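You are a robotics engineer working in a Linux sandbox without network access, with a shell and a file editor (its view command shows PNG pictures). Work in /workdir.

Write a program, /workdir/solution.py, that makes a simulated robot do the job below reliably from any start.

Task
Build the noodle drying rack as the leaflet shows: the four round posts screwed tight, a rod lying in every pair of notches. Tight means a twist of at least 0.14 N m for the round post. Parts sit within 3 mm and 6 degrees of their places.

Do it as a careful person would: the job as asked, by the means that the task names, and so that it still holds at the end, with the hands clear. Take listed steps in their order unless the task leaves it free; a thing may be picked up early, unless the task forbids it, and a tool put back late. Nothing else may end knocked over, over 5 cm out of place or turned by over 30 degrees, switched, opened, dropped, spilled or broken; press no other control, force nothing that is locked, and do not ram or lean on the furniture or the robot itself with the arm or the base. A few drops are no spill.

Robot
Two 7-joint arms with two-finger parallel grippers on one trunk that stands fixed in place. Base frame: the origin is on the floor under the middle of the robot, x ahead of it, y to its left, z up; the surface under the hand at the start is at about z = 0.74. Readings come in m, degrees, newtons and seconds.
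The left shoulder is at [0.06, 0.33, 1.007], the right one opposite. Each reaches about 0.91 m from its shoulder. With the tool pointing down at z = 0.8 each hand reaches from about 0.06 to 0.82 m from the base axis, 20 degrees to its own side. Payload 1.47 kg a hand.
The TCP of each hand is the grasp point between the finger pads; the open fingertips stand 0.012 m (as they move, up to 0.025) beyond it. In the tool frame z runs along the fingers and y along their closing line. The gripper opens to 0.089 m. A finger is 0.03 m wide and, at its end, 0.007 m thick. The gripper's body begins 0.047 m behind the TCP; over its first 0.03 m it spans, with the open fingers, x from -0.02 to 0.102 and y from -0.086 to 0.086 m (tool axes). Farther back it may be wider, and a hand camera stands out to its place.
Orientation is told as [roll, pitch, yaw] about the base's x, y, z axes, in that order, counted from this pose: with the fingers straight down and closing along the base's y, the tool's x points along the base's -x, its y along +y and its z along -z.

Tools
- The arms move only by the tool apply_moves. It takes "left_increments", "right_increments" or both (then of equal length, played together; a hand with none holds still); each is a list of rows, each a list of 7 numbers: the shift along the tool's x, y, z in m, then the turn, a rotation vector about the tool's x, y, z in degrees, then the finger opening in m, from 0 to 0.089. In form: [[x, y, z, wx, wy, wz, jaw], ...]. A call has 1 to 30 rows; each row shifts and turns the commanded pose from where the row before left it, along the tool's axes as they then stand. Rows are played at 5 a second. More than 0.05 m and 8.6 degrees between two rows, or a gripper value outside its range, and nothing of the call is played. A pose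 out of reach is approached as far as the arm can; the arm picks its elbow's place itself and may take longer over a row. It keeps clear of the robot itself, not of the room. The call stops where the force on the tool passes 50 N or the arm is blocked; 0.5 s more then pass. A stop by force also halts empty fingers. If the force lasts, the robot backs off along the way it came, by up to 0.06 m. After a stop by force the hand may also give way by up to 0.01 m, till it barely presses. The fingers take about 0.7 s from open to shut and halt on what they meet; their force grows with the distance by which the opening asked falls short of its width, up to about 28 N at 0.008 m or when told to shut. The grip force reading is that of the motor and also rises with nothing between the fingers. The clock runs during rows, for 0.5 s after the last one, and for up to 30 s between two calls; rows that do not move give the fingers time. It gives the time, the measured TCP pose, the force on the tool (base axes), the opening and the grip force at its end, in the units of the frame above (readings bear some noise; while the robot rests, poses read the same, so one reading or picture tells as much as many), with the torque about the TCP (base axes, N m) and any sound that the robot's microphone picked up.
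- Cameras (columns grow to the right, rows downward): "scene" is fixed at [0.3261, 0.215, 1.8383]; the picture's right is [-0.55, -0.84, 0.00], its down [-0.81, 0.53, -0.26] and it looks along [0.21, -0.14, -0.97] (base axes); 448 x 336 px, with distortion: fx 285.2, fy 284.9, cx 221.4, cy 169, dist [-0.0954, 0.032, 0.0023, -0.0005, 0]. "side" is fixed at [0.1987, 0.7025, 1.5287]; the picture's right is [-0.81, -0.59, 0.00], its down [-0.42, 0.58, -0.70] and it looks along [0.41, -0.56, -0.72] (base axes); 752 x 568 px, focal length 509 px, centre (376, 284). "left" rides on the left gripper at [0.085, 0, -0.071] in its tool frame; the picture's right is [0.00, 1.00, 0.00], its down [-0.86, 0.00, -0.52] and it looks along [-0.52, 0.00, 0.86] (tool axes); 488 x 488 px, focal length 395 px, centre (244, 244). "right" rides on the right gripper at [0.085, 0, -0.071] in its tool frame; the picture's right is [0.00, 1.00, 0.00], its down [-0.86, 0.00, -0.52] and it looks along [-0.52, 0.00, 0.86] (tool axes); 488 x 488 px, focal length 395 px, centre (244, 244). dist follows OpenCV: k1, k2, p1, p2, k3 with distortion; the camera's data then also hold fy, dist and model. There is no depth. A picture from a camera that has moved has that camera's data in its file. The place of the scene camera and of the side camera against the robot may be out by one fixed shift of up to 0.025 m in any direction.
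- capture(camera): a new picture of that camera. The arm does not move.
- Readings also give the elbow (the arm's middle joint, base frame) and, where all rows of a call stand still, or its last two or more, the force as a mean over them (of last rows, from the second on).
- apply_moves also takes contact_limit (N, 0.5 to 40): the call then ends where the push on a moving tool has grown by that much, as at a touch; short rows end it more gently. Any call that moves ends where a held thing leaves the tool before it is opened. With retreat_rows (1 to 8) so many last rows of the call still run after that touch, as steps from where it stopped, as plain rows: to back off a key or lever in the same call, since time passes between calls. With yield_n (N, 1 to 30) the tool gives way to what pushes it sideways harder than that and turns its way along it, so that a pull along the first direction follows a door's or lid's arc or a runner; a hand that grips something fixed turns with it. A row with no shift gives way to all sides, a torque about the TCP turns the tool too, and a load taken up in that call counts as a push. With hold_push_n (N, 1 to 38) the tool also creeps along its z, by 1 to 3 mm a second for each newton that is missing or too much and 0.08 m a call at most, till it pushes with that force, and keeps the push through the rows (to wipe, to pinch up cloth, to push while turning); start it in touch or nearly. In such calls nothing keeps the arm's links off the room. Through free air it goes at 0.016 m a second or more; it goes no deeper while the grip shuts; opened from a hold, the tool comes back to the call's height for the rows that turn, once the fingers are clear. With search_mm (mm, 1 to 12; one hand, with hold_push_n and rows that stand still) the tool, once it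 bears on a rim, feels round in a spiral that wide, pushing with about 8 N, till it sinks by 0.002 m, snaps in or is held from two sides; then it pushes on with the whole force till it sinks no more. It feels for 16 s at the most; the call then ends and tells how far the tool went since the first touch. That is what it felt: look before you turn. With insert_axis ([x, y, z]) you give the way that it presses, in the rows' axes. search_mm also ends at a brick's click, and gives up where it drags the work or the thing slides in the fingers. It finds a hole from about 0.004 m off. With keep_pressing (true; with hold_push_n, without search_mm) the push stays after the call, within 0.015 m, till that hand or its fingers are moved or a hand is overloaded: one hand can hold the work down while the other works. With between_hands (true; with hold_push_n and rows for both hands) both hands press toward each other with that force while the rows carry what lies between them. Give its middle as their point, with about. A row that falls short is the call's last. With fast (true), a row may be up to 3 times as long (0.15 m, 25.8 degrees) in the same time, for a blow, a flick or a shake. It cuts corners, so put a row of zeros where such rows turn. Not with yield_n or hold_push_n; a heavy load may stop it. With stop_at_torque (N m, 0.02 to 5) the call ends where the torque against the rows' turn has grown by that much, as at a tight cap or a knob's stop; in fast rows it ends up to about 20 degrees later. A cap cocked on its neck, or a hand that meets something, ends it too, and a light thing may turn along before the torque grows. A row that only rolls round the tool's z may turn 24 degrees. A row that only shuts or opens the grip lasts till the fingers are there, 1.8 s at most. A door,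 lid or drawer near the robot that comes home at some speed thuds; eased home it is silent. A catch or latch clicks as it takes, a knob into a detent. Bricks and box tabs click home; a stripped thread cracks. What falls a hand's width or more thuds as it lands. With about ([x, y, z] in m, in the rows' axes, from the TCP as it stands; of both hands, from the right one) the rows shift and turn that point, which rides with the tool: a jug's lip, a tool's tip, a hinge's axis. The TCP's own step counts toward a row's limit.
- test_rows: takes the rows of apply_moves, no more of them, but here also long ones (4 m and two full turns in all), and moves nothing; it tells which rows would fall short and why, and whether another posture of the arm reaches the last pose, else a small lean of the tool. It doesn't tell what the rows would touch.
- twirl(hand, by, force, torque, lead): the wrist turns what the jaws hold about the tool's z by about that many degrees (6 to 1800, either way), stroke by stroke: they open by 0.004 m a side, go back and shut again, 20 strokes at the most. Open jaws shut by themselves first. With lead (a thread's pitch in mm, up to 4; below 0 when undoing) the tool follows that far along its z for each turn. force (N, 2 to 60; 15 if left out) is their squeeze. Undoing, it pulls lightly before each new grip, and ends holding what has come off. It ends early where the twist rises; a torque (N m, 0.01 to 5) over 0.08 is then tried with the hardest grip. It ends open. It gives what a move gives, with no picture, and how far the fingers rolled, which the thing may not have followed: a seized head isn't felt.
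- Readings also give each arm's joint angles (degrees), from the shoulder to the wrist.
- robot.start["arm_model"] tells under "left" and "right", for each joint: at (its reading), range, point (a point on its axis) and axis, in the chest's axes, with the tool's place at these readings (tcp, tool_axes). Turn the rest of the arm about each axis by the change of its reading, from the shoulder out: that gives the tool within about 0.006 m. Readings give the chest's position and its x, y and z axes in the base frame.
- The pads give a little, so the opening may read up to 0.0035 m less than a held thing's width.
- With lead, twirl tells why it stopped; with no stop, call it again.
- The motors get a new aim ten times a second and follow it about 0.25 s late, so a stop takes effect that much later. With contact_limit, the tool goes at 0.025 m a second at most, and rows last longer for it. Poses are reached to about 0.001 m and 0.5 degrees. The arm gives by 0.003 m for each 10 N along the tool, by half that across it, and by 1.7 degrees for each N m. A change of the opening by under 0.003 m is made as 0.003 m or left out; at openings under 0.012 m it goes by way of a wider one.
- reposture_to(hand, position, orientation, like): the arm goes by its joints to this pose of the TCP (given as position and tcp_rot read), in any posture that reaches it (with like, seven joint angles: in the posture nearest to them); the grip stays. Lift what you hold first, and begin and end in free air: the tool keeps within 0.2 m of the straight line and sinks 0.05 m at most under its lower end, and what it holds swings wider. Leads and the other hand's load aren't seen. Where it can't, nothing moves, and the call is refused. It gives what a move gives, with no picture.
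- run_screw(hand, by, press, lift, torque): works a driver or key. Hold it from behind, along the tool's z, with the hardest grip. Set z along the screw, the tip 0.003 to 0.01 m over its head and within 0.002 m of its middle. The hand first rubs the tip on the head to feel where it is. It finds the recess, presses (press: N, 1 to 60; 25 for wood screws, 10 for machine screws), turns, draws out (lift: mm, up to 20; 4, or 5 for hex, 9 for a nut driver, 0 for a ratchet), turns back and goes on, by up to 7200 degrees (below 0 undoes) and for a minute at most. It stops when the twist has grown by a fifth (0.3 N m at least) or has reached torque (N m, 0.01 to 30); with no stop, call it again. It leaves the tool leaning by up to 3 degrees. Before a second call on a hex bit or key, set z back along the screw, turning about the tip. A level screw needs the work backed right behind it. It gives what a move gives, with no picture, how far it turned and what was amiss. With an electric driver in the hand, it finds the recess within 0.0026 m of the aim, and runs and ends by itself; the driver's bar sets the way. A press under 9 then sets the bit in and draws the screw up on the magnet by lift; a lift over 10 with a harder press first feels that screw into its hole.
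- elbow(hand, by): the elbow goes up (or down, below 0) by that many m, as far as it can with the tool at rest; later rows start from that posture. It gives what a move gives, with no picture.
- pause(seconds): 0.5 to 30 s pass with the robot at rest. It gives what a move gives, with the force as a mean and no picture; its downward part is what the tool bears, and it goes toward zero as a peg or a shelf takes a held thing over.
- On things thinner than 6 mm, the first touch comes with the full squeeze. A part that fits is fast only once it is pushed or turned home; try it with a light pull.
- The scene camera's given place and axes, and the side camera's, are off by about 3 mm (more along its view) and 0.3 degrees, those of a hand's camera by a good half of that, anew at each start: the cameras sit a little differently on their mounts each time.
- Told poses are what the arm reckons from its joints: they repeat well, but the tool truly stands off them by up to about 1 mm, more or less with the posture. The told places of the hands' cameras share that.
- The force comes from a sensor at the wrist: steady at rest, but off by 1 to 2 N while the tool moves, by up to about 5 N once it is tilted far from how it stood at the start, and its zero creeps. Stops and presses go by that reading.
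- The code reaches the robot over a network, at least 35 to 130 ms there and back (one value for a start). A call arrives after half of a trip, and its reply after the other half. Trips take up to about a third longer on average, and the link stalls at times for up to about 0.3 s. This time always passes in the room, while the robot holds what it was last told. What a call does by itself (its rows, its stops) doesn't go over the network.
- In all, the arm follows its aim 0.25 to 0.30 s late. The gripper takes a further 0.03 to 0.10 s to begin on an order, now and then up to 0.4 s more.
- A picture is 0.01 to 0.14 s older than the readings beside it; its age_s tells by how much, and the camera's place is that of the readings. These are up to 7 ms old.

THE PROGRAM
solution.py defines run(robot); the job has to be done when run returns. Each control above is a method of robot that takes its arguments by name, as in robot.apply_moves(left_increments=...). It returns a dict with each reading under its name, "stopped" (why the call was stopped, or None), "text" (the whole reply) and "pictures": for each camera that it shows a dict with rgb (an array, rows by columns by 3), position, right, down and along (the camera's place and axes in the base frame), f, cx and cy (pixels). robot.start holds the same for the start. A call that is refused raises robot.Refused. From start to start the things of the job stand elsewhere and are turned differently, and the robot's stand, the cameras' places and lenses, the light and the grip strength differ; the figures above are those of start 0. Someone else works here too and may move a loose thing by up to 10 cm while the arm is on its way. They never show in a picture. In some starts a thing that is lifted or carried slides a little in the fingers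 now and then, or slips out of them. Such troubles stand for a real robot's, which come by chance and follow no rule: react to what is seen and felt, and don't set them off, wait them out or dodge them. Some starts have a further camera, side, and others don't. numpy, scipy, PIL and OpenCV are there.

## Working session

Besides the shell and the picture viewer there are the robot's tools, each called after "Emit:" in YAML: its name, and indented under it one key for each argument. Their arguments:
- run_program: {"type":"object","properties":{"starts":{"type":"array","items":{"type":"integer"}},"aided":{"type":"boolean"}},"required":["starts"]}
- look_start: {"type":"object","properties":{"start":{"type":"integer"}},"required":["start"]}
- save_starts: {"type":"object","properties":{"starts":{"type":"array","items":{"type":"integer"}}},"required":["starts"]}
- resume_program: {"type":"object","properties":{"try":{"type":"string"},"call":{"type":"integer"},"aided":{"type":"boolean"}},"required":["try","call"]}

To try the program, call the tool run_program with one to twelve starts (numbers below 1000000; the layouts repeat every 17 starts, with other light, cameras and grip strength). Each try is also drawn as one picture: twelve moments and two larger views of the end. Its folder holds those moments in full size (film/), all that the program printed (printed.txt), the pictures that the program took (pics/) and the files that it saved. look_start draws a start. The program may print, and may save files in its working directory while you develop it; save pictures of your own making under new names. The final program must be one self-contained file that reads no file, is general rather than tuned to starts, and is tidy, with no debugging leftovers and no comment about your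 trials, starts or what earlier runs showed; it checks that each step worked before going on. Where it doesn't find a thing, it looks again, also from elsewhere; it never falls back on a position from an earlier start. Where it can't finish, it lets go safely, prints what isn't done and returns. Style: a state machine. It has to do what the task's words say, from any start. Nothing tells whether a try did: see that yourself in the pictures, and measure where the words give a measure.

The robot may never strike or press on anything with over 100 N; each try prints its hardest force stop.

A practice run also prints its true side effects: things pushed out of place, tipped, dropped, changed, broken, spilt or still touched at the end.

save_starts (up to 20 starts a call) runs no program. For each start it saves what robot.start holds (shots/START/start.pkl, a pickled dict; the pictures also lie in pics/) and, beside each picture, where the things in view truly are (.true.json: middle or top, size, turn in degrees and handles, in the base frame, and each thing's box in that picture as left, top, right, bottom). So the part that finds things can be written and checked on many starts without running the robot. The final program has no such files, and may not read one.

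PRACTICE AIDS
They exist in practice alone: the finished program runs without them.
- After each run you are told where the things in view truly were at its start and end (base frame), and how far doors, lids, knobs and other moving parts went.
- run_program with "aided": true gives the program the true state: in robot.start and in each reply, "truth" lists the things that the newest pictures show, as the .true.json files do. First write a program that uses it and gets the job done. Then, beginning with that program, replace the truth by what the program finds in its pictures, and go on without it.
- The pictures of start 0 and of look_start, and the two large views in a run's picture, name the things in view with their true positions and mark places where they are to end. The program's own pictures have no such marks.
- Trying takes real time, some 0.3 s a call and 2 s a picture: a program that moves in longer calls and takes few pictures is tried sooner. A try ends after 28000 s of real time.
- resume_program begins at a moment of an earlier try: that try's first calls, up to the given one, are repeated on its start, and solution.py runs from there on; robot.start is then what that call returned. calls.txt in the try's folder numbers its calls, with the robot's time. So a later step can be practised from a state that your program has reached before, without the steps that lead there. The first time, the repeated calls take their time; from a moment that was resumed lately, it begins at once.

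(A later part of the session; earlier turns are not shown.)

View /workdir/v/a.png

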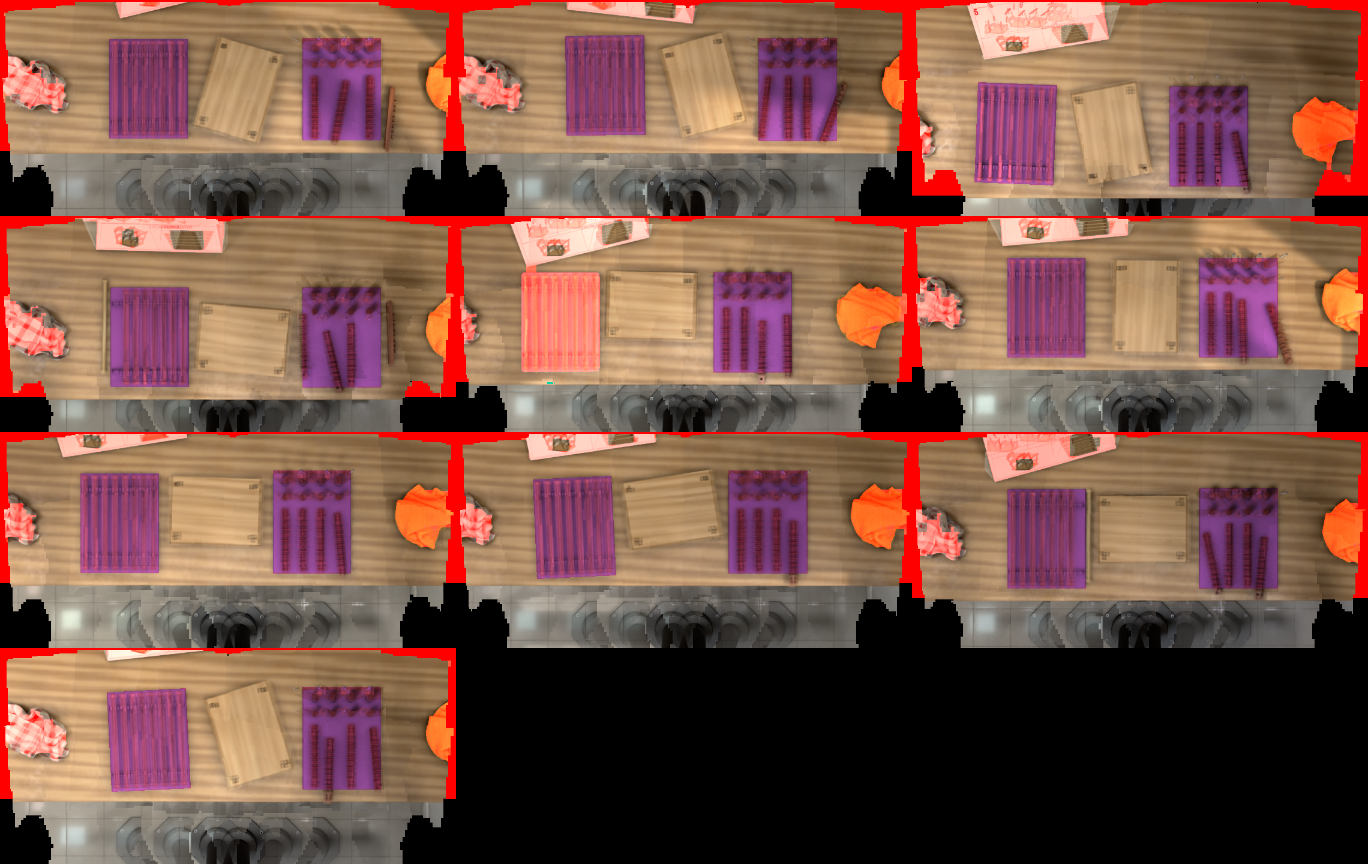

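```bash
cd /workdir; ls -la . src dev | head -80; cat src/a_head.py src/b_parts.py
```

```text
.:
total 84
drwxr-xr-x  9 agent agent  4096 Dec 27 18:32 .
drwxr-xr-x 22 root  root   4096 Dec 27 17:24 ..
drwxr-xr-x  2 agent agent  4096 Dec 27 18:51 dev
-rw-r--r--  1 agent agent   609 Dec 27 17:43 mont.py
drwxr-xr-x  2 agent agent  4096 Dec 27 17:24 pics
drwxr-xr-x 34 agent agent  4096 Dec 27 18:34 runs
drwxr-xr-x 19 agent agent  4096 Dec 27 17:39 shots
-rw-r--r--  1 agent agent  8390 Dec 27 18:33 solution.py
drwxr-xr-x  2 agent agent  4096 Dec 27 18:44 src
drwxr-xr-x  3 agent agent  4096 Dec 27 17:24 start0
-rw-r--r--  1 agent agent   689 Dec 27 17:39 summ.py
-rw-r--r--  1 agent agent 25237 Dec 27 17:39 summ.txt
drwxr-xr-x  2 agent agent  4096 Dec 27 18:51 v

dev:
total 21512
drwxr-xr-x 2 agent agent     4096 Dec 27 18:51 .
drwxr-xr-x 9 agent agent     4096 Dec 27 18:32 ..
-rw-r--r-- 1 agent agent     1462 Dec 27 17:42 e1.py
-rw-r--r-- 1 agent agent     2005 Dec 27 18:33 e10.py
-rw-r--r-- 1 agent agent     2633 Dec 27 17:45 e2.py
-rw-r--r-- 1 agent agent     2272 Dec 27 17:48 e3.py
-rw-r--r-- 1 agent agent     2736 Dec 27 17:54 e4.py
-rw-r--r-- 1 agent agent      287 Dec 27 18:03 e5.py
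-rw-r--r-- 1 agent agent     2131 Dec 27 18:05 e6.py
-rw-r--r-- 1 agent agent     1897 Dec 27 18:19 e7.py
-rw-r--r-- 1 agent agent     1777 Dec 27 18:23 e8.py
-rw-r--r-- 1 agent agent     2423 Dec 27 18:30 e9.py
-rw-r--r-- 1 agent agent     1675 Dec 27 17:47 geo.py
-rw-r--r-- 1 agent agent     3453 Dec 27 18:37 mounts.pkl
-rw-r--r-- 1 agent agent     1250 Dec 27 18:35 o1.py
-rw-r--r-- 1 agent agent     1497 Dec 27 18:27 reach.py
-rw-r--r-- 1 agent agent 21924573 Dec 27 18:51 scenes.pkl
-rw-r--r-- 1 agent agent      631 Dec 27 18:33 show.py
-rw-r--r-- 1 agent agent      787 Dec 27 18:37 t1.py
-rw-r--r-- 1 agent agent     1266 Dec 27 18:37 t2.py
-rw-r--r-- 1 agent agent     2175 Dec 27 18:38 t3.py
-rw-r--r-- 1 agent agent      854 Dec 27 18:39 t4.py
-rw-r--r-- 1 agent agent     1145 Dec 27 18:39 t5.py
-rw-r--r-- 1 agent agent     1346 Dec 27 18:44 t6.py
-rw-r--r-- 1 agent agent     1743 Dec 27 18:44 vlib.py
-rw-r--r-- 1 agent agent     2544 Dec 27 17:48 xlib.py

src:
total 64
drwxr-xr-x 2 agent agent  4096 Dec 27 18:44 .
drwxr-xr-x 9 agent agent  4096 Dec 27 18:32 ..
-rw-r--r-- 1 agent agent  2696 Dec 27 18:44 a_head.py
-rw-r--r-- 1 agent agent  8825 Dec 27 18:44 b_parts.py
-rw-r--r-- 1 agent agent  6452 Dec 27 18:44 c2_search.py
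-rw-r--r-- 1 agent agent  8897 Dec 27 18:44 c_vision.py
-rw-r--r-- 1 agent agent  7112 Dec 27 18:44 d_arm.py
-rw-r--r-- 1 agent agent 11237 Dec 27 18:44 e_scene.py
"""Builds the noodle drying rack with two arms and their hand cameras.

The job is a state machine (see Builder).  Parts are found and measured by fitting
edge models to the pictures; each one is picked, carried, set in place by feel and
then checked by eye.  Lengths are in metres, angles in degrees, poses are 4 x 4 matrices.
"""
import itertools
from collections import namedtuple

import cv2
import numpy as np
from scipy.spatial.transform import Rotation


# ---------------------------------------------------------------- geometry

X, Y, Z = np.eye(3)
FINGERS_DOWN = np.diag([-1.0, 1.0, -1.0])


def turn(axis, degrees=1.0):
    """Rotation matrix about `axis`, by its length times `degrees`."""
    return cv2.Rodrigues(np.radians(np.asarray(axis, float) * degrees))[0]


def pose(position=(0, 0, 0), rotation=None):
    result = np.eye(4)
    result[:3, 3] = position
    if rotation is not None:
        result[:3, :3] = rotation
    return result


def inverse(a):
    return pose(-a[:3, :3].T @ a[:3, 3], a[:3, :3].T)


def shifted(a, by):
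    result = a.copy()
    result[..., :3, 3] += by
    return result


def turned(a, centre, axis, degrees):
    """Pose `a` turned about a line through `centre`."""
    return pose(centre, turn(axis, degrees)) @ shifted(a, -np.asarray(centre))


def carried(a, points):
    """Points given in frame `a`, expressed in that frame's parent."""
    return np.asarray(points, float) @ a[:3, :3].T + a[:3, 3]


def rotation_vector(rotation):
    return Rotation.from_matrix(rotation).as_rotvec(degrees=True)


def length(v):
    return np.linalg.norm(v, axis=-1)


def unit(v):
    return v / np.maximum(length(v), 1e-12)[..., None]


def wrapped(angle, period=360.0):
    return (angle + period / 2) % period - period / 2


def heading(v):
    return np.degrees(np.arctan2(v[..., 1], v[..., 0]))


def toward(angle):
    return np.array([np.cos(np.radians(angle)), np.sin(np.radians(angle)), 0.0])


def angle_between(a, b):
    return np.degrees(np.arccos(np.clip(unit(a) @ unit(b), -1.0, 1.0)))


def hand_rotation(yaw, lean=(0.0, 0.0)):
    """Tool axes for fingers turned by `yaw` and leaning by the horizontal vector `lean`."""
    return turn([lean[1], -lean[0], 0.0]) @ turn(Z, yaw) @ FINGERS_DOWN


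def yaw_of(tool):
    """The yaw that `hand_rotation` takes, for one tool pose or a stack of them."""
    across, fingers = tool[..., :3, 0], tool[..., :3, 2]
    return heading(-across - (fingers - Z) * across[..., 2:] / (1.0001 - fingers[..., 2:]))


def lean_of(tool):
    """The lean that `hand_rotation` takes, for one tool pose or a stack of them."""
    return unit(tool[..., :2, 2]) * angle_between(tool[..., :3, 2], -Z)[..., None]


# ---------------------------------------------------------------- the parts

TABLE, TRAY, BASE_TOP = 0.740, 0.748, 0.766
BASE_HALF = np.array([0.150, 0.110])
HOLES = [(x, y) for x in (-0.125, 0.125) for y in (-0.085, 0.085)]
NOTCHES = (-0.051, -0.017, 0.017, 0.051)
POST, RAIL_BODY, ROD_RADIUS = 0.095, 0.016, 0.006
TENON, STUD, PIN = 0.014, 0.028, 0.024


class Shape:
    """A body made of convex solids, with points along its edges and a chain of balls for clearance."""

    def __init__(self, name):
        self.name = name
        self.solids, self.cylinders = [], []
        self.edges, self.balls = np.zeros((0, 4, 3)), np.zeros((0, 4))

    def edge(self, a, b, face, other_face, spacing=0.004):
        count = max(1, round(length(b - a) / spacing))
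        samples = [[a + (b - a) * (k + 0.5) / count, unit(b - a), face, other_face] for k in range(count)]
        self.edges = np.concatenate([self.edges, samples])

    def prism(self, profile, half_width, middle=0.0, glued=False):
        """A convex (x, z) polygon drawn out along y; if glued, its first side lies on another solid."""
        corners = np.array([[x, middle, z] for x, z in profile])
        normals = unit(np.cross(np.roll(corners, -1, 0) - corners, Y))
        normals *= np.sign(np.sum(normals * (corners - corners.mean(0)), 1))[:, None]
        for k, (a, b) in enumerate(zip(corners, np.roll(corners, -1, 0))):
            self.edge(a - half_width * Y, a + half_width * Y, normals[k], normals[k - 1])
            for side in (-1, 1) if k or not glued else ():
                self.edge(a + side * half_width * Y, b + side * half_width * Y, normals[k], side * Y)
        offsets = np.append(np.sum(normals * corners, 1), [half_width + middle, half_width - middle])
        self.solids.append((np.vstack([normals, Y, -Y]), offsets))
        return self

    def box(self, x, y, z):
        profile = [(x[0], z[0]), (x[1], z[0]), (x[1], z[1]), (x[0], z[1])]
        return self.prism(profile, abs(y[1] - y[0]) / 2, (y[0] + y[1]) / 2)

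    def ring(self, centre, axis, radius, sides=16, hole=False):
        across = turn(axis, 180.0 / sides) @ np.roll(axis, 1)
        for k in range(sides):
            out = turn(axis, 360.0 * (k + 0.5) / sides) @ across
            along = np.cross(axis, out) * radius * np.tan(np.pi / sides)
            middle = np.asarray(centre) + radius * out
            self.edge(middle - along, middle + along, axis, axis if hole else out, 0.002 if hole else 0.004)
        return self

    def cylinder(self, radius, low, high, chamfers=(0.0, 0.0)):
        low, high = low + chamfers[0], high - chamfers[1]
        normals = np.array([toward(a) for a in range(0, 360, 30)] + [Z, -Z])
        self.solids.append((normals, np.array([0.965 * radius] * 12 + [high, -low])))
        self.cylinders.append((radius, np.arange(low + 0.002, high, 0.004)))
        sides = 16 if radius > 0.005 else 6
        return self.ring(low * Z, -Z, radius, sides).ring(high * Z, Z, radius, sides)

    def chain(self, radius, low, high, x=0.0, y=0.0):
        heights = np.linspace(low, high, 1 + int(np.ceil((high - low) / 0.008)))
        self.balls = np.vstack([self.balls, [[x, y, z, radius] for z in heights]])
        return self

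    def outline(self, eye):
        """Points and directions of the edges that face an eye at `eye`."""
        sight = unit(eye - self.edges[:, 0])
        facing = np.einsum("nk,nfk->nf", sight, self.edges[:, 2:]).max(1) > 0.03
        points, directions = [self.edges[facing, 0]], [self.edges[facing, 1]]
        for radius, heights in self.cylinders:
            if length(eye[:2]) > radius:
                for side in (-1, 1):
                    rim = radius * toward(heading(eye) + side * np.degrees(np.arccos(radius / length(eye[:2]))))
                    points.append(rim + heights[:, None] * Z)
                    directions.append(np.tile(Z, (len(heights), 1)))
        return np.concatenate(points), np.concatenate(directions)

    def hides(self, eye, points, margin):
        """Which points lie behind the body, grown by `margin`, as seen from `eye`."""
        hidden = np.zeros(len(points), bool)
        for normals, offsets in self.solids:
            rate = (points - eye) @ normals.T
            crossing = (offsets + margin - normals @ eye) / np.where(rate == 0, 1e-12, rate)
            enters = np.where(rate < 0, crossing, 0.0).max(1)
            leaves = np.where(rate >= 0, crossing, 1.0).min(1)
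            hidden |= enters < np.minimum(leaves, 1.0)
        return hidden


def base_shape():
    """Origin in the middle of the top face, x along the long side."""
    shape = Shape("base").box((-BASE_HALF[0], BASE_HALF[0]), (-BASE_HALF[1], BASE_HALF[1]), (TABLE - BASE_TOP, 0.0))
    for x, y in HOLES:
        shape.ring((x, y, 0.0), Z, 0.00735, sides=4, hole=True)
    for x, y in itertools.product((-0.1, 0.0, 0.1), (-0.06, 0.0, 0.06)):
        shape.chain(0.013, -0.013, -0.013, x, y)
    return shape


def square_post_shape():
    """Origin in the middle of the shoulder, z toward the stud."""
    shape = Shape("square post").box((-0.011, 0.011), (-0.011, 0.011), (0.0, POST))
    shape.box((-0.007, 0.007), (-0.007, 0.007), (-TENON, 0.0)).cylinder(0.003, POST, POST + STUD, (0.0, 0.001))
    return shape.chain(0.007, -0.007, 0.0).chain(0.012, 0.011, POST - 0.011).chain(0.003, POST, POST + STUD - 0.003)


def round_post_shape():
    """Origin in the middle of the threaded end, z toward the pin."""
    shape = Shape("round post").cylinder(0.011, 0.0, POST, (0.001, 0.001))
    shape.cylinder(0.003, POST, POST + PIN, (0.0, 0.001))
    return shape.chain(0.011, 0.010, POST - 0.010).chain(0.003, POST, POST + PIN - 0.003)


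def rail_shape():
    """Origin in the middle of the underside, x toward the teeth, z along the rail."""
    shape = Shape("rail").box((0.0, RAIL_BODY), (-0.011, 0.011), (-0.102, 0.102))
    tooth = [(0.016, 0.007), (0.016, 0.012), (0.025, 0.012), (0.025, 0.009), (0.023, 0.007)]
    for notch, side in itertools.product(NOTCHES, (-1, 1)):
        shape.prism([(x, notch + side * z) for x, z in tooth], 0.011, glued=True)
    for z in (-0.085, 0.085):
        shape.ring((RAIL_BODY, 0, z), X, 0.0041, sides=10, hole=True).ring((0, 0, z), -X, 0.0041, sides=10, hole=True)
    for y in (-0.003, 0.003):
        shape.chain(0.008, -0.094, 0.094, 0.008, y).chain(0.008, -0.056, 0.056, 0.017, y)
    return shape


def rod_shape():
    """Origin in the middle, z along the rod."""
    shape = Shape("rod").cylinder(ROD_RADIUS, -0.147, 0.147).chain(ROD_RADIUS, -0.144, 0.144)
    for low in (-0.155, 0.147):
        shape.cylinder(0.0085, low, low + 0.008).chain(0.0085, low + 0.004, low + 0.004)
    return shape


BASE, SQUARE_POST, ROUND_POST, RAIL, ROD = (
    base_shape(), square_post_shape(), round_post_shape(), rail_shape(), rod_shape())


class Part:
    """A thing of some shape and where it is believed to be."""

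    def __init__(self, shape, where):
        self.shape, self.pose = shape, where

    @property
    def middle(self):
        return carried(self.pose, self.shape.balls[:, :3].mean(0))

    def balls(self):
        return np.column_stack([carried(self.pose, self.shape.balls[:, :3]), self.shape.balls[:, 3]])


def finger_tip(opening):
    """How far the fingertips stand beyond the tool point."""
    return np.interp(opening, (0.03, 0.05, 0.07, 0.089), (0.025, 0.023, 0.019, 0.012))


def hand_boxes(opening):
    """The hand as boxes (x, y and z ranges) in the tool frame: fingers first, then links, palm, camera, wrist."""
    inner, tip = opening / 2, finger_tip(opening)
    knuckle = np.interp(opening, (0.0, 0.089), (0.054, 0.086))
    finger = [((-0.015, 0.015), (inner, inner + 0.007), (tip - 0.010, tip)),
              ((-0.015, 0.015), (inner, inner + 0.012), (tip - 0.040, tip - 0.010)),
              ((-0.015, 0.015), (inner + 0.002, inner + 0.020), (-0.047, tip - 0.040)),
              ((-0.010, 0.010), (inner + 0.012, (inner + 0.020 + knuckle) / 2), (-0.060, tip - 0.050)),
              ((-0.008, 0.008), (inner + 0.012, knuckle), (-0.080, tip - 0.060))]
    boxes = [(x, sorted(side * np.array(y)), z) for x, y, z in finger for side in (-1, 1)]
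    return np.array(boxes + [((-0.028, 0.028), (-0.053, 0.053), (-0.080, -0.046)),
                             ((-0.056, 0.040), (-0.053, 0.053), (-0.180, -0.077)),
                             ((0.040, 0.104), (-0.018, 0.018), (-0.120, -0.056)),
                             ((-0.065, 0.065), (-0.065, 0.065), (-0.300, -0.180))])


def fingers(tool, opening):
    """The fingers as a part, for what they hide from the camera."""
    shape = Shape("fingers")
    for box in hand_boxes(opening)[:10]:
        shape.solids.append((np.vstack([np.eye(3), -np.eye(3)]), np.concatenate([box[:, 1], -box[:, 0]])))
    return Part(shape, tool)
```

```bash
cd /workdir; cat src/c_vision.py src/c2_search.py
```

```text
# ---------------------------------------------------------------- measuring in pictures

FAINT_EDGE = 0.03       # change of brightness per pixel, as a share of the brightness
TABLE_TONE = np.array([1.255, 1.0, 0.715])
Fit = namedtuple("Fit", "motion score seen mount")


def edge_field(image):
    """Colour gradients as a doubled-angle vector field, so that an edge's sign does not matter."""
    gx, gy = (cv2.Sobel(image, cv2.CV_32F, *order, scale=0.125) for order in ((1, 0), (0, 1)))
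    return np.dstack([(gx * gx - gy * gy).mean(2), (2 * gx * gy).mean(2)])


def material(colour):
    """Which colours are those of plain wood, and which those of the red-brown rails."""
    red, green, blue = np.moveaxis(colour + 1.0, -1, 0)
    warmth, redness = (red - blue) / (red + blue), (red - green) / (red + green)
    warm = (warmth > 0.12) & (redness > 0.24 * warmth)
    return warm & (redness <= 0.56 * warmth), warm & (redness > 0.56 * warmth)


def white_balance(pictures):
    """Gains that give the table top, the commonest warm colour, its usual tone."""
    colours = np.concatenate([picture["rgb"][:280:4, ::4].reshape(-1, 3) for picture in pictures]) + 1.0
    ratios = colours / colours[:, 1:2]
    warmth = ratios[:, 0] / ratios[:, 2]
    return TABLE_TONE / np.median(ratios[warmth > np.median(warmth) * 0.9], 0)


def saturated(squared_contrast, faint=FAINT_EDGE):
    squared_contrast = np.maximum(squared_contrast, 0.0)
    return squared_contrast / (squared_contrast + faint ** 2)


def sampled(image, pixels):
    pixels = pixels.astype(np.float32)
    return cv2.remap(image, pixels[..., 0], pixels[..., 1], cv2.INTER_LINEAR, borderMode=cv2.BORDER_REPLICATE)


class View:
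    """A hand camera's picture, with its place and with what the hand itself hides."""

    def __init__(self, picture, in_hand, mount, balance):
        axes = np.column_stack([picture["right"], picture["down"], picture["along"]])
        self.pose = pose(picture["position"], Rotation.from_matrix(axes).as_matrix()) @ mount
        self.focal, self.centre = picture["f"], np.array([picture["cx"], picture["cy"]]) - 0.5
        self.colour = (picture["rgb"] * balance).astype(np.float32)
        self.in_hand = in_hand
        doubled = cv2.resize(self.colour, None, fx=2, fy=2, interpolation=cv2.INTER_CUBIC)
        self.field = 4 * edge_field(cv2.GaussianBlur(doubled, (0, 0), 1.3))
        self.light = cv2.GaussianBlur(self.colour.mean(2), (0, 0), 3) + 20

    def project(self, points):
        local = carried(inverse(self.pose), points)
        return self.centre + self.focal * local[..., :2] / np.maximum(local[..., 2:], 1e-3)

    def covers(self, pixels, border=4):
        return np.all((pixels > border) & (pixels < np.array(self.light.shape[::-1]) - 1 - border), -1)

    def unhidden(self, points, parts, margin):
        free = np.ones(len(points), bool)
        for part in parts:
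            frame = inverse(part.pose)
            free[free] = ~part.shape.hides(carried(frame, self.pose[:3, 3]), carried(frame, points[free]), margin)
        return free

    def outline(self, parts, others):
        """Visible edge points of `parts` in the room, and the edges' normals in the picture."""
        points, directions = [], []
        for part in parts:
            local, along = part.shape.outline(carried(inverse(part.pose), self.pose[:3, 3]))
            points.append(carried(part.pose, local))
            directions.append(along @ part.pose[:3, :3].T)
        points, directions = np.concatenate(points), np.concatenate(directions)
        run = self.project(points + 1e-3 * directions) - self.project(points)
        keep = self.covers(self.project(points)) & (length(run) > 0.15)
        keep[keep] = self.unhidden(points[keep], parts, -0.0003)
        keep[keep] = self.unhidden(points[keep], self.in_hand, 0.002)
        keep[keep] = self.unhidden(points[keep], others, 0.0002)
        return points[keep], unit(run[keep]) @ np.array([[0.0, 1.0], [-1.0, 0.0]])

    def contrast(self, pixels, normals, offsets):
        """Squared contrast of edges along `normals`, at `offsets` pixels from `pixels`."""
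        field = sampled(self.field, 2 * (pixels[:, None] + offsets[:, None] * normals[:, None]) + 0.5)
        nx, ny = normals.T[..., None]
        return (field[..., 0] * (nx * nx - ny * ny) + field[..., 1] * 2 * nx * ny) / sampled(self.light, pixels[:, None]) ** 2


def small_motion(values, frame):
    """A shift (m) and a turn (degrees) along the axes of `frame` and about its origin."""
    return frame @ pose(values[:3], turn(values[3:6])) @ inverse(frame)


def edge_peaks(contrast, offsets):
    """Strength and exact offset of the local maxima along each row of `contrast`."""
    level = np.sqrt(np.maximum(contrast, 0.0))
    before, after = np.roll(level, 1, 1), np.roll(level, -1, 1)
    is_peak = (level > before) & (level >= after)
    is_peak[:, [0, -1]] = False
    shift = 0.5 * (after - before) / np.maximum(2 * level - before - after, 1e-9)
    return saturated(contrast) * is_peak, offsets + np.clip(shift, -0.5, 0.5) * (offsets[1] - offsets[0])


def best_guess(strength, offsets, slopes):
    """Of many trial motions, in units of the spread, the one that lays the outline on most edges."""
    random = np.random.default_rng(0)
    best = np.zeros(slopes.shape[1])
    rows = np.arange(len(slopes))[::1 + len(slopes) // 300]
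    for scale, blur in ((1.0, 1.6), (0.35, 1.0)):
        width = blur / (offsets[1] - offsets[0])
        reach = np.arange(-int(3 * width), int(3 * width) + 1)
        near = np.max([np.roll(strength[rows], k, 1) * np.exp(-0.5 * (k / width) ** 2) for k in reach], 0)
        trials = best + scale * np.vstack([0 * best, random.normal(size=(3000, len(best)))])
        columns = np.rint((trials @ slopes[rows].T - offsets[0]) / (offsets[1] - offsets[0])).astype(int)
        merit = near[np.arange(len(rows)), np.clip(columns, 0, len(offsets) - 1)].mean(1)
        best = trials[np.argmax(merit - 0.004 * np.sum(trials ** 2, 1))]
    return best


def fit(parts, views, others, frame, spread, within=np.inf, mount_spread=None):
    """The rigid motion of `parts` that best lays their outlines on the edges in `views`.

    `spread` gives the expected shifts and turns along the axes of `frame`; only edges `within` that distance
    of its origin count.  With `mount_spread` the camera's place on the hand is fitted as well.
    """
    spread = np.concatenate([spread, np.zeros(6) if mount_spread is None else mount_spread])
    free = np.flatnonzero(spread)
    state = np.zeros(len(free))

    def motions(values):
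        full = np.zeros(12)
        full[free] = values * spread[free]
        return small_motion(full[:6], frame), small_motion(full[6:], np.eye(4))

    def pixels_at(values, view, points):
        motion, mount = motions(values)
        return view.project(carried(view.pose @ inverse(view.pose @ mount) @ motion, points))

    score, seen = 0.0, 0
    for searching in (True, False, False):
        motion = motions(state)[0]
        moved = [Part(part.shape, motion @ part.pose) for part in parts]
        samples = []
        for view in views:
            points, normals = view.outline(moved, others)
            points = carried(inverse(motion), points)
            close = length(points - frame[:3, 3]) < within
            if close.sum() >= 8:
                points, normals = points[close], normals[close]
                pixels = pixels_at(state, view, points)
                slopes = [np.sum((pixels_at(state + 0.01 * step, view, points) - pixels) * normals, 1) / 0.01
                          for step in np.eye(len(free))]
                samples.append((view, pixels, normals, np.column_stack(slopes)))
        if not samples:
            return Fit(np.eye(4), 0.0, 0, np.eye(4))
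        slopes = np.concatenate([sample[3] for sample in samples])
        span = np.clip(np.ceil(2.5 * length(slopes).max()), 6, 60) if searching else 6
        offsets = np.arange(-span, span + 0.1, 0.5)
        strength, place = edge_peaks(np.concatenate([view.contrast(pixels, normals, offsets)
                                                     for view, pixels, normals, _ in samples]), offsets)
        change = best_guess(strength, offsets, slopes) if searching else np.zeros(len(free))
        rows = np.arange(len(slopes))
        for tolerance in (2.0, 1.5, 1.2, 1.0, 0.8, 0.8):
            support = strength * np.exp(-0.5 * ((place - (slopes @ change)[:, None]) / tolerance) ** 2)
            choice = support.argmax(1)
            weight = support[rows, choice]
            weighted = slopes.T * weight / 1.5 ** 2
            change = np.linalg.solve(weighted @ slopes + np.eye(len(free)), weighted @ place[rows, choice] - state)
        state, score, seen = state + change, weight.mean(), len(rows)
    motion, mount = motions(state)
    return Fit(motion, score, seen, mount)


# ---------------------------------------------------------------- searching the table

CELL = 0.002
LYING = np.array([[0.0, 0.0, 1.0], [0.0, -1.0, 0.0], [1.0, 0.0, 0.0]])     # z along the table, x up

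# How a part can rest: its axes, the height of its origin over what carries it, and the headings to try.
Rest = namedtuple("Rest", "rotation height headings")
STANDING = {SQUARE_POST: Rest(np.eye(3), TENON, range(0, 90, 10)), ROUND_POST: Rest(np.eye(3), 0.0, [0])}
RESTS = {BASE: [Rest(np.eye(3), BASE_TOP - TABLE, np.arange(0, 180, 1.5))],
         SQUARE_POST: [STANDING[SQUARE_POST], Rest(LYING, 0.011, range(0, 360, 4))],
         ROUND_POST: [STANDING[ROUND_POST], Rest(LYING, 0.011, range(0, 360, 4))],
         RAIL: [Rest(LYING, 0.0, range(0, 180, 3)), Rest(LYING @ turn(Z, 90), 0.011, range(0, 360, 3)),
                Rest(LYING @ turn(Z, 180), 0.025, range(0, 180, 3))],
         ROD: [Rest(LYING, 0.011, np.arange(0, 180, 1.5))]}


def mean_at(maps, offsets):
    """For every cell, the mean of the maps' values at their offsets from that cell."""
    total = np.zeros_like(maps[0])
    rows, columns = total.shape
    for values, (i, j) in zip(maps, np.rint(offsets[:, :2] / CELL).astype(int)):
        source = values[max(i, 0):rows + min(i, 0), max(j, 0):columns + min(j, 0)]
        total[max(-i, 0):rows - max(i, 0), max(-j, 0):columns - max(j, 0)] += source
    return total / len(maps)


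class Survey:
    """Several views laid onto level planes, where resting parts can be looked for."""

    grid = np.dstack(np.meshgrid(np.arange(0.24, 0.96, CELL), np.arange(-0.76, 0.76, CELL), indexing="ij"))

    def __init__(self, views):
        self.views = views
        self.fields, self.maps = {}, {}

    def layers(self, height):
        """For each view: the cells it spans, its colours there and where they are valid."""
        points = np.dstack([self.grid, np.full(self.grid.shape[:2], height)])
        for view in self.views:
            coarse = points[::4, ::4]
            valid = view.covers(view.project(coarse), 6)
            valid[valid] = view.unhidden(coarse[valid], view.in_hand, 0.003)
            if valid.sum() > 20:
                cells = tuple(slice(4 * index.min(), 4 * index.max() + 1) for index in np.nonzero(valid))
                pixels = view.project(points[cells])
                valid = np.kron(valid, np.ones((4, 4), np.uint8))[cells]
                valid = cv2.erode(valid, np.ones((3, 3))) * view.covers(pixels)
                yield cells, sampled(cv2.GaussianBlur(view.colour, (0, 0), 0.8), pixels), valid

    def colours(self, height):
        total, count = np.zeros((*self.grid.shape[:2], 3)), np.zeros(self.grid.shape[:2])
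        for cells, colour, valid in self.layers(height):
            total[cells] += colour * valid[..., None]
            count[cells] += valid
        return total / np.maximum(count, 1)[..., None]

    def edge_map(self, level, sector):
        """How clearly the views agree on an edge at this height (cm) and heading (steps of 15 degrees)."""
        if level not in self.fields:
            total, count = np.zeros(self.grid.shape, np.float32), np.zeros(self.grid.shape[:2], np.float32)
            for cells, colour, valid in self.layers(level / 100):
                field = edge_field(colour) / (cv2.GaussianBlur(colour.mean(2), (0, 0), 2)[..., None] + 20) ** 2
                total[cells] += unit(field) * (saturated(length(field), 1.5 * FAINT_EDGE) * valid)[..., None]
                count[cells] += valid
            self.fields[level] = total / (count[..., None] + 0.15)
        if (level, sector) not in self.maps:
            agreement = self.fields[level] @ (toward(30.0 * sector)[:2] * (1, -1)).astype(np.float32)
            self.maps[level, sector] = cv2.GaussianBlur(np.maximum(agreement, 0.0), (0, 0), 0.7)
        return self.maps[level, sector]

    def candidates(self, shape, rest, floor, count):
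        """The likeliest poses of `shape` resting in this way on something at height `floor`."""
        above = rest.rotation.T @ (3.0 * Z + 0.001 * X)
        points, directions = shape.outline(above)
        keep = ~shape.hides(above, points, -0.0003) & (np.abs(directions @ rest.rotation[2]) < 0.5)
        points, directions = points[keep] @ rest.rotation.T, directions[keep] @ rest.rotation.T
        groups = [np.flatnonzero((np.abs(directions[:, 0]) > 0.7) == lengthwise) for lengthwise in (True, False)]
        chosen = np.concatenate([group[np.linspace(0, len(group) - 1, size).astype(int)]
                                 for group, size in zip(groups, (40, 24))])
        points, directions = points[chosen], directions[chosen]
        levels = np.rint(100 * (floor + rest.height + points[:, 2])).astype(int)
        inside = shape.balls[np.linspace(0, len(shape.balls) - 1, 9).astype(int), :3] @ rest.rotation.T
        right_colour = material(self.colours(np.median(levels) / 100))[shape is RAIL].astype(np.float32)
        best, best_heading = np.zeros_like(right_colour), np.zeros_like(right_colour)
        for angle in rest.headings:
            sectors = np.rint((heading(directions) + angle) / 15).astype(int) % 12
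            total = mean_at([self.edge_map(*key) for key in zip(levels, sectors)], points @ turn(Z, angle).T)
            total *= mean_at([right_colour] * len(inside), inside @ turn(Z, angle).T)
            best_heading[total > best] = angle
            best = np.maximum(best, total)
        peaks = np.argwhere((best == cv2.dilate(best, np.ones((9, 9)))) & (best > 0.15))
        peaks = peaks[np.argsort(-best[tuple(peaks.T)])[:count]]
        return [Part(shape, pose([*self.grid[i, j], floor + rest.height], turn(Z, best_heading[i, j]) @ rest.rotation))
                for i, j in peaks]


def has_its_colour(part, views):
    """Whether the part's place mostly shows the colour that the part has."""
    right = []
    for view in views:
        points = part.balls()[:, :3]
        points = points[view.covers(view.project(points)) & view.unhidden(points, view.in_hand, 0.002)]
        if len(points):
            right.extend(material(sampled(view.colour, view.project(points)[None])[0])[part.shape is RAIL])
    return np.mean(right or [0]) > 0.45


def overlap(a, b):
    """How deep two parts reach into each other (below zero: the gap between them)."""
    first, second = a.balls(), b.balls()
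    return (first[:, 3:] + second[:, 3] - length(first[:, None, :3] - second[:, :3])).max()
```

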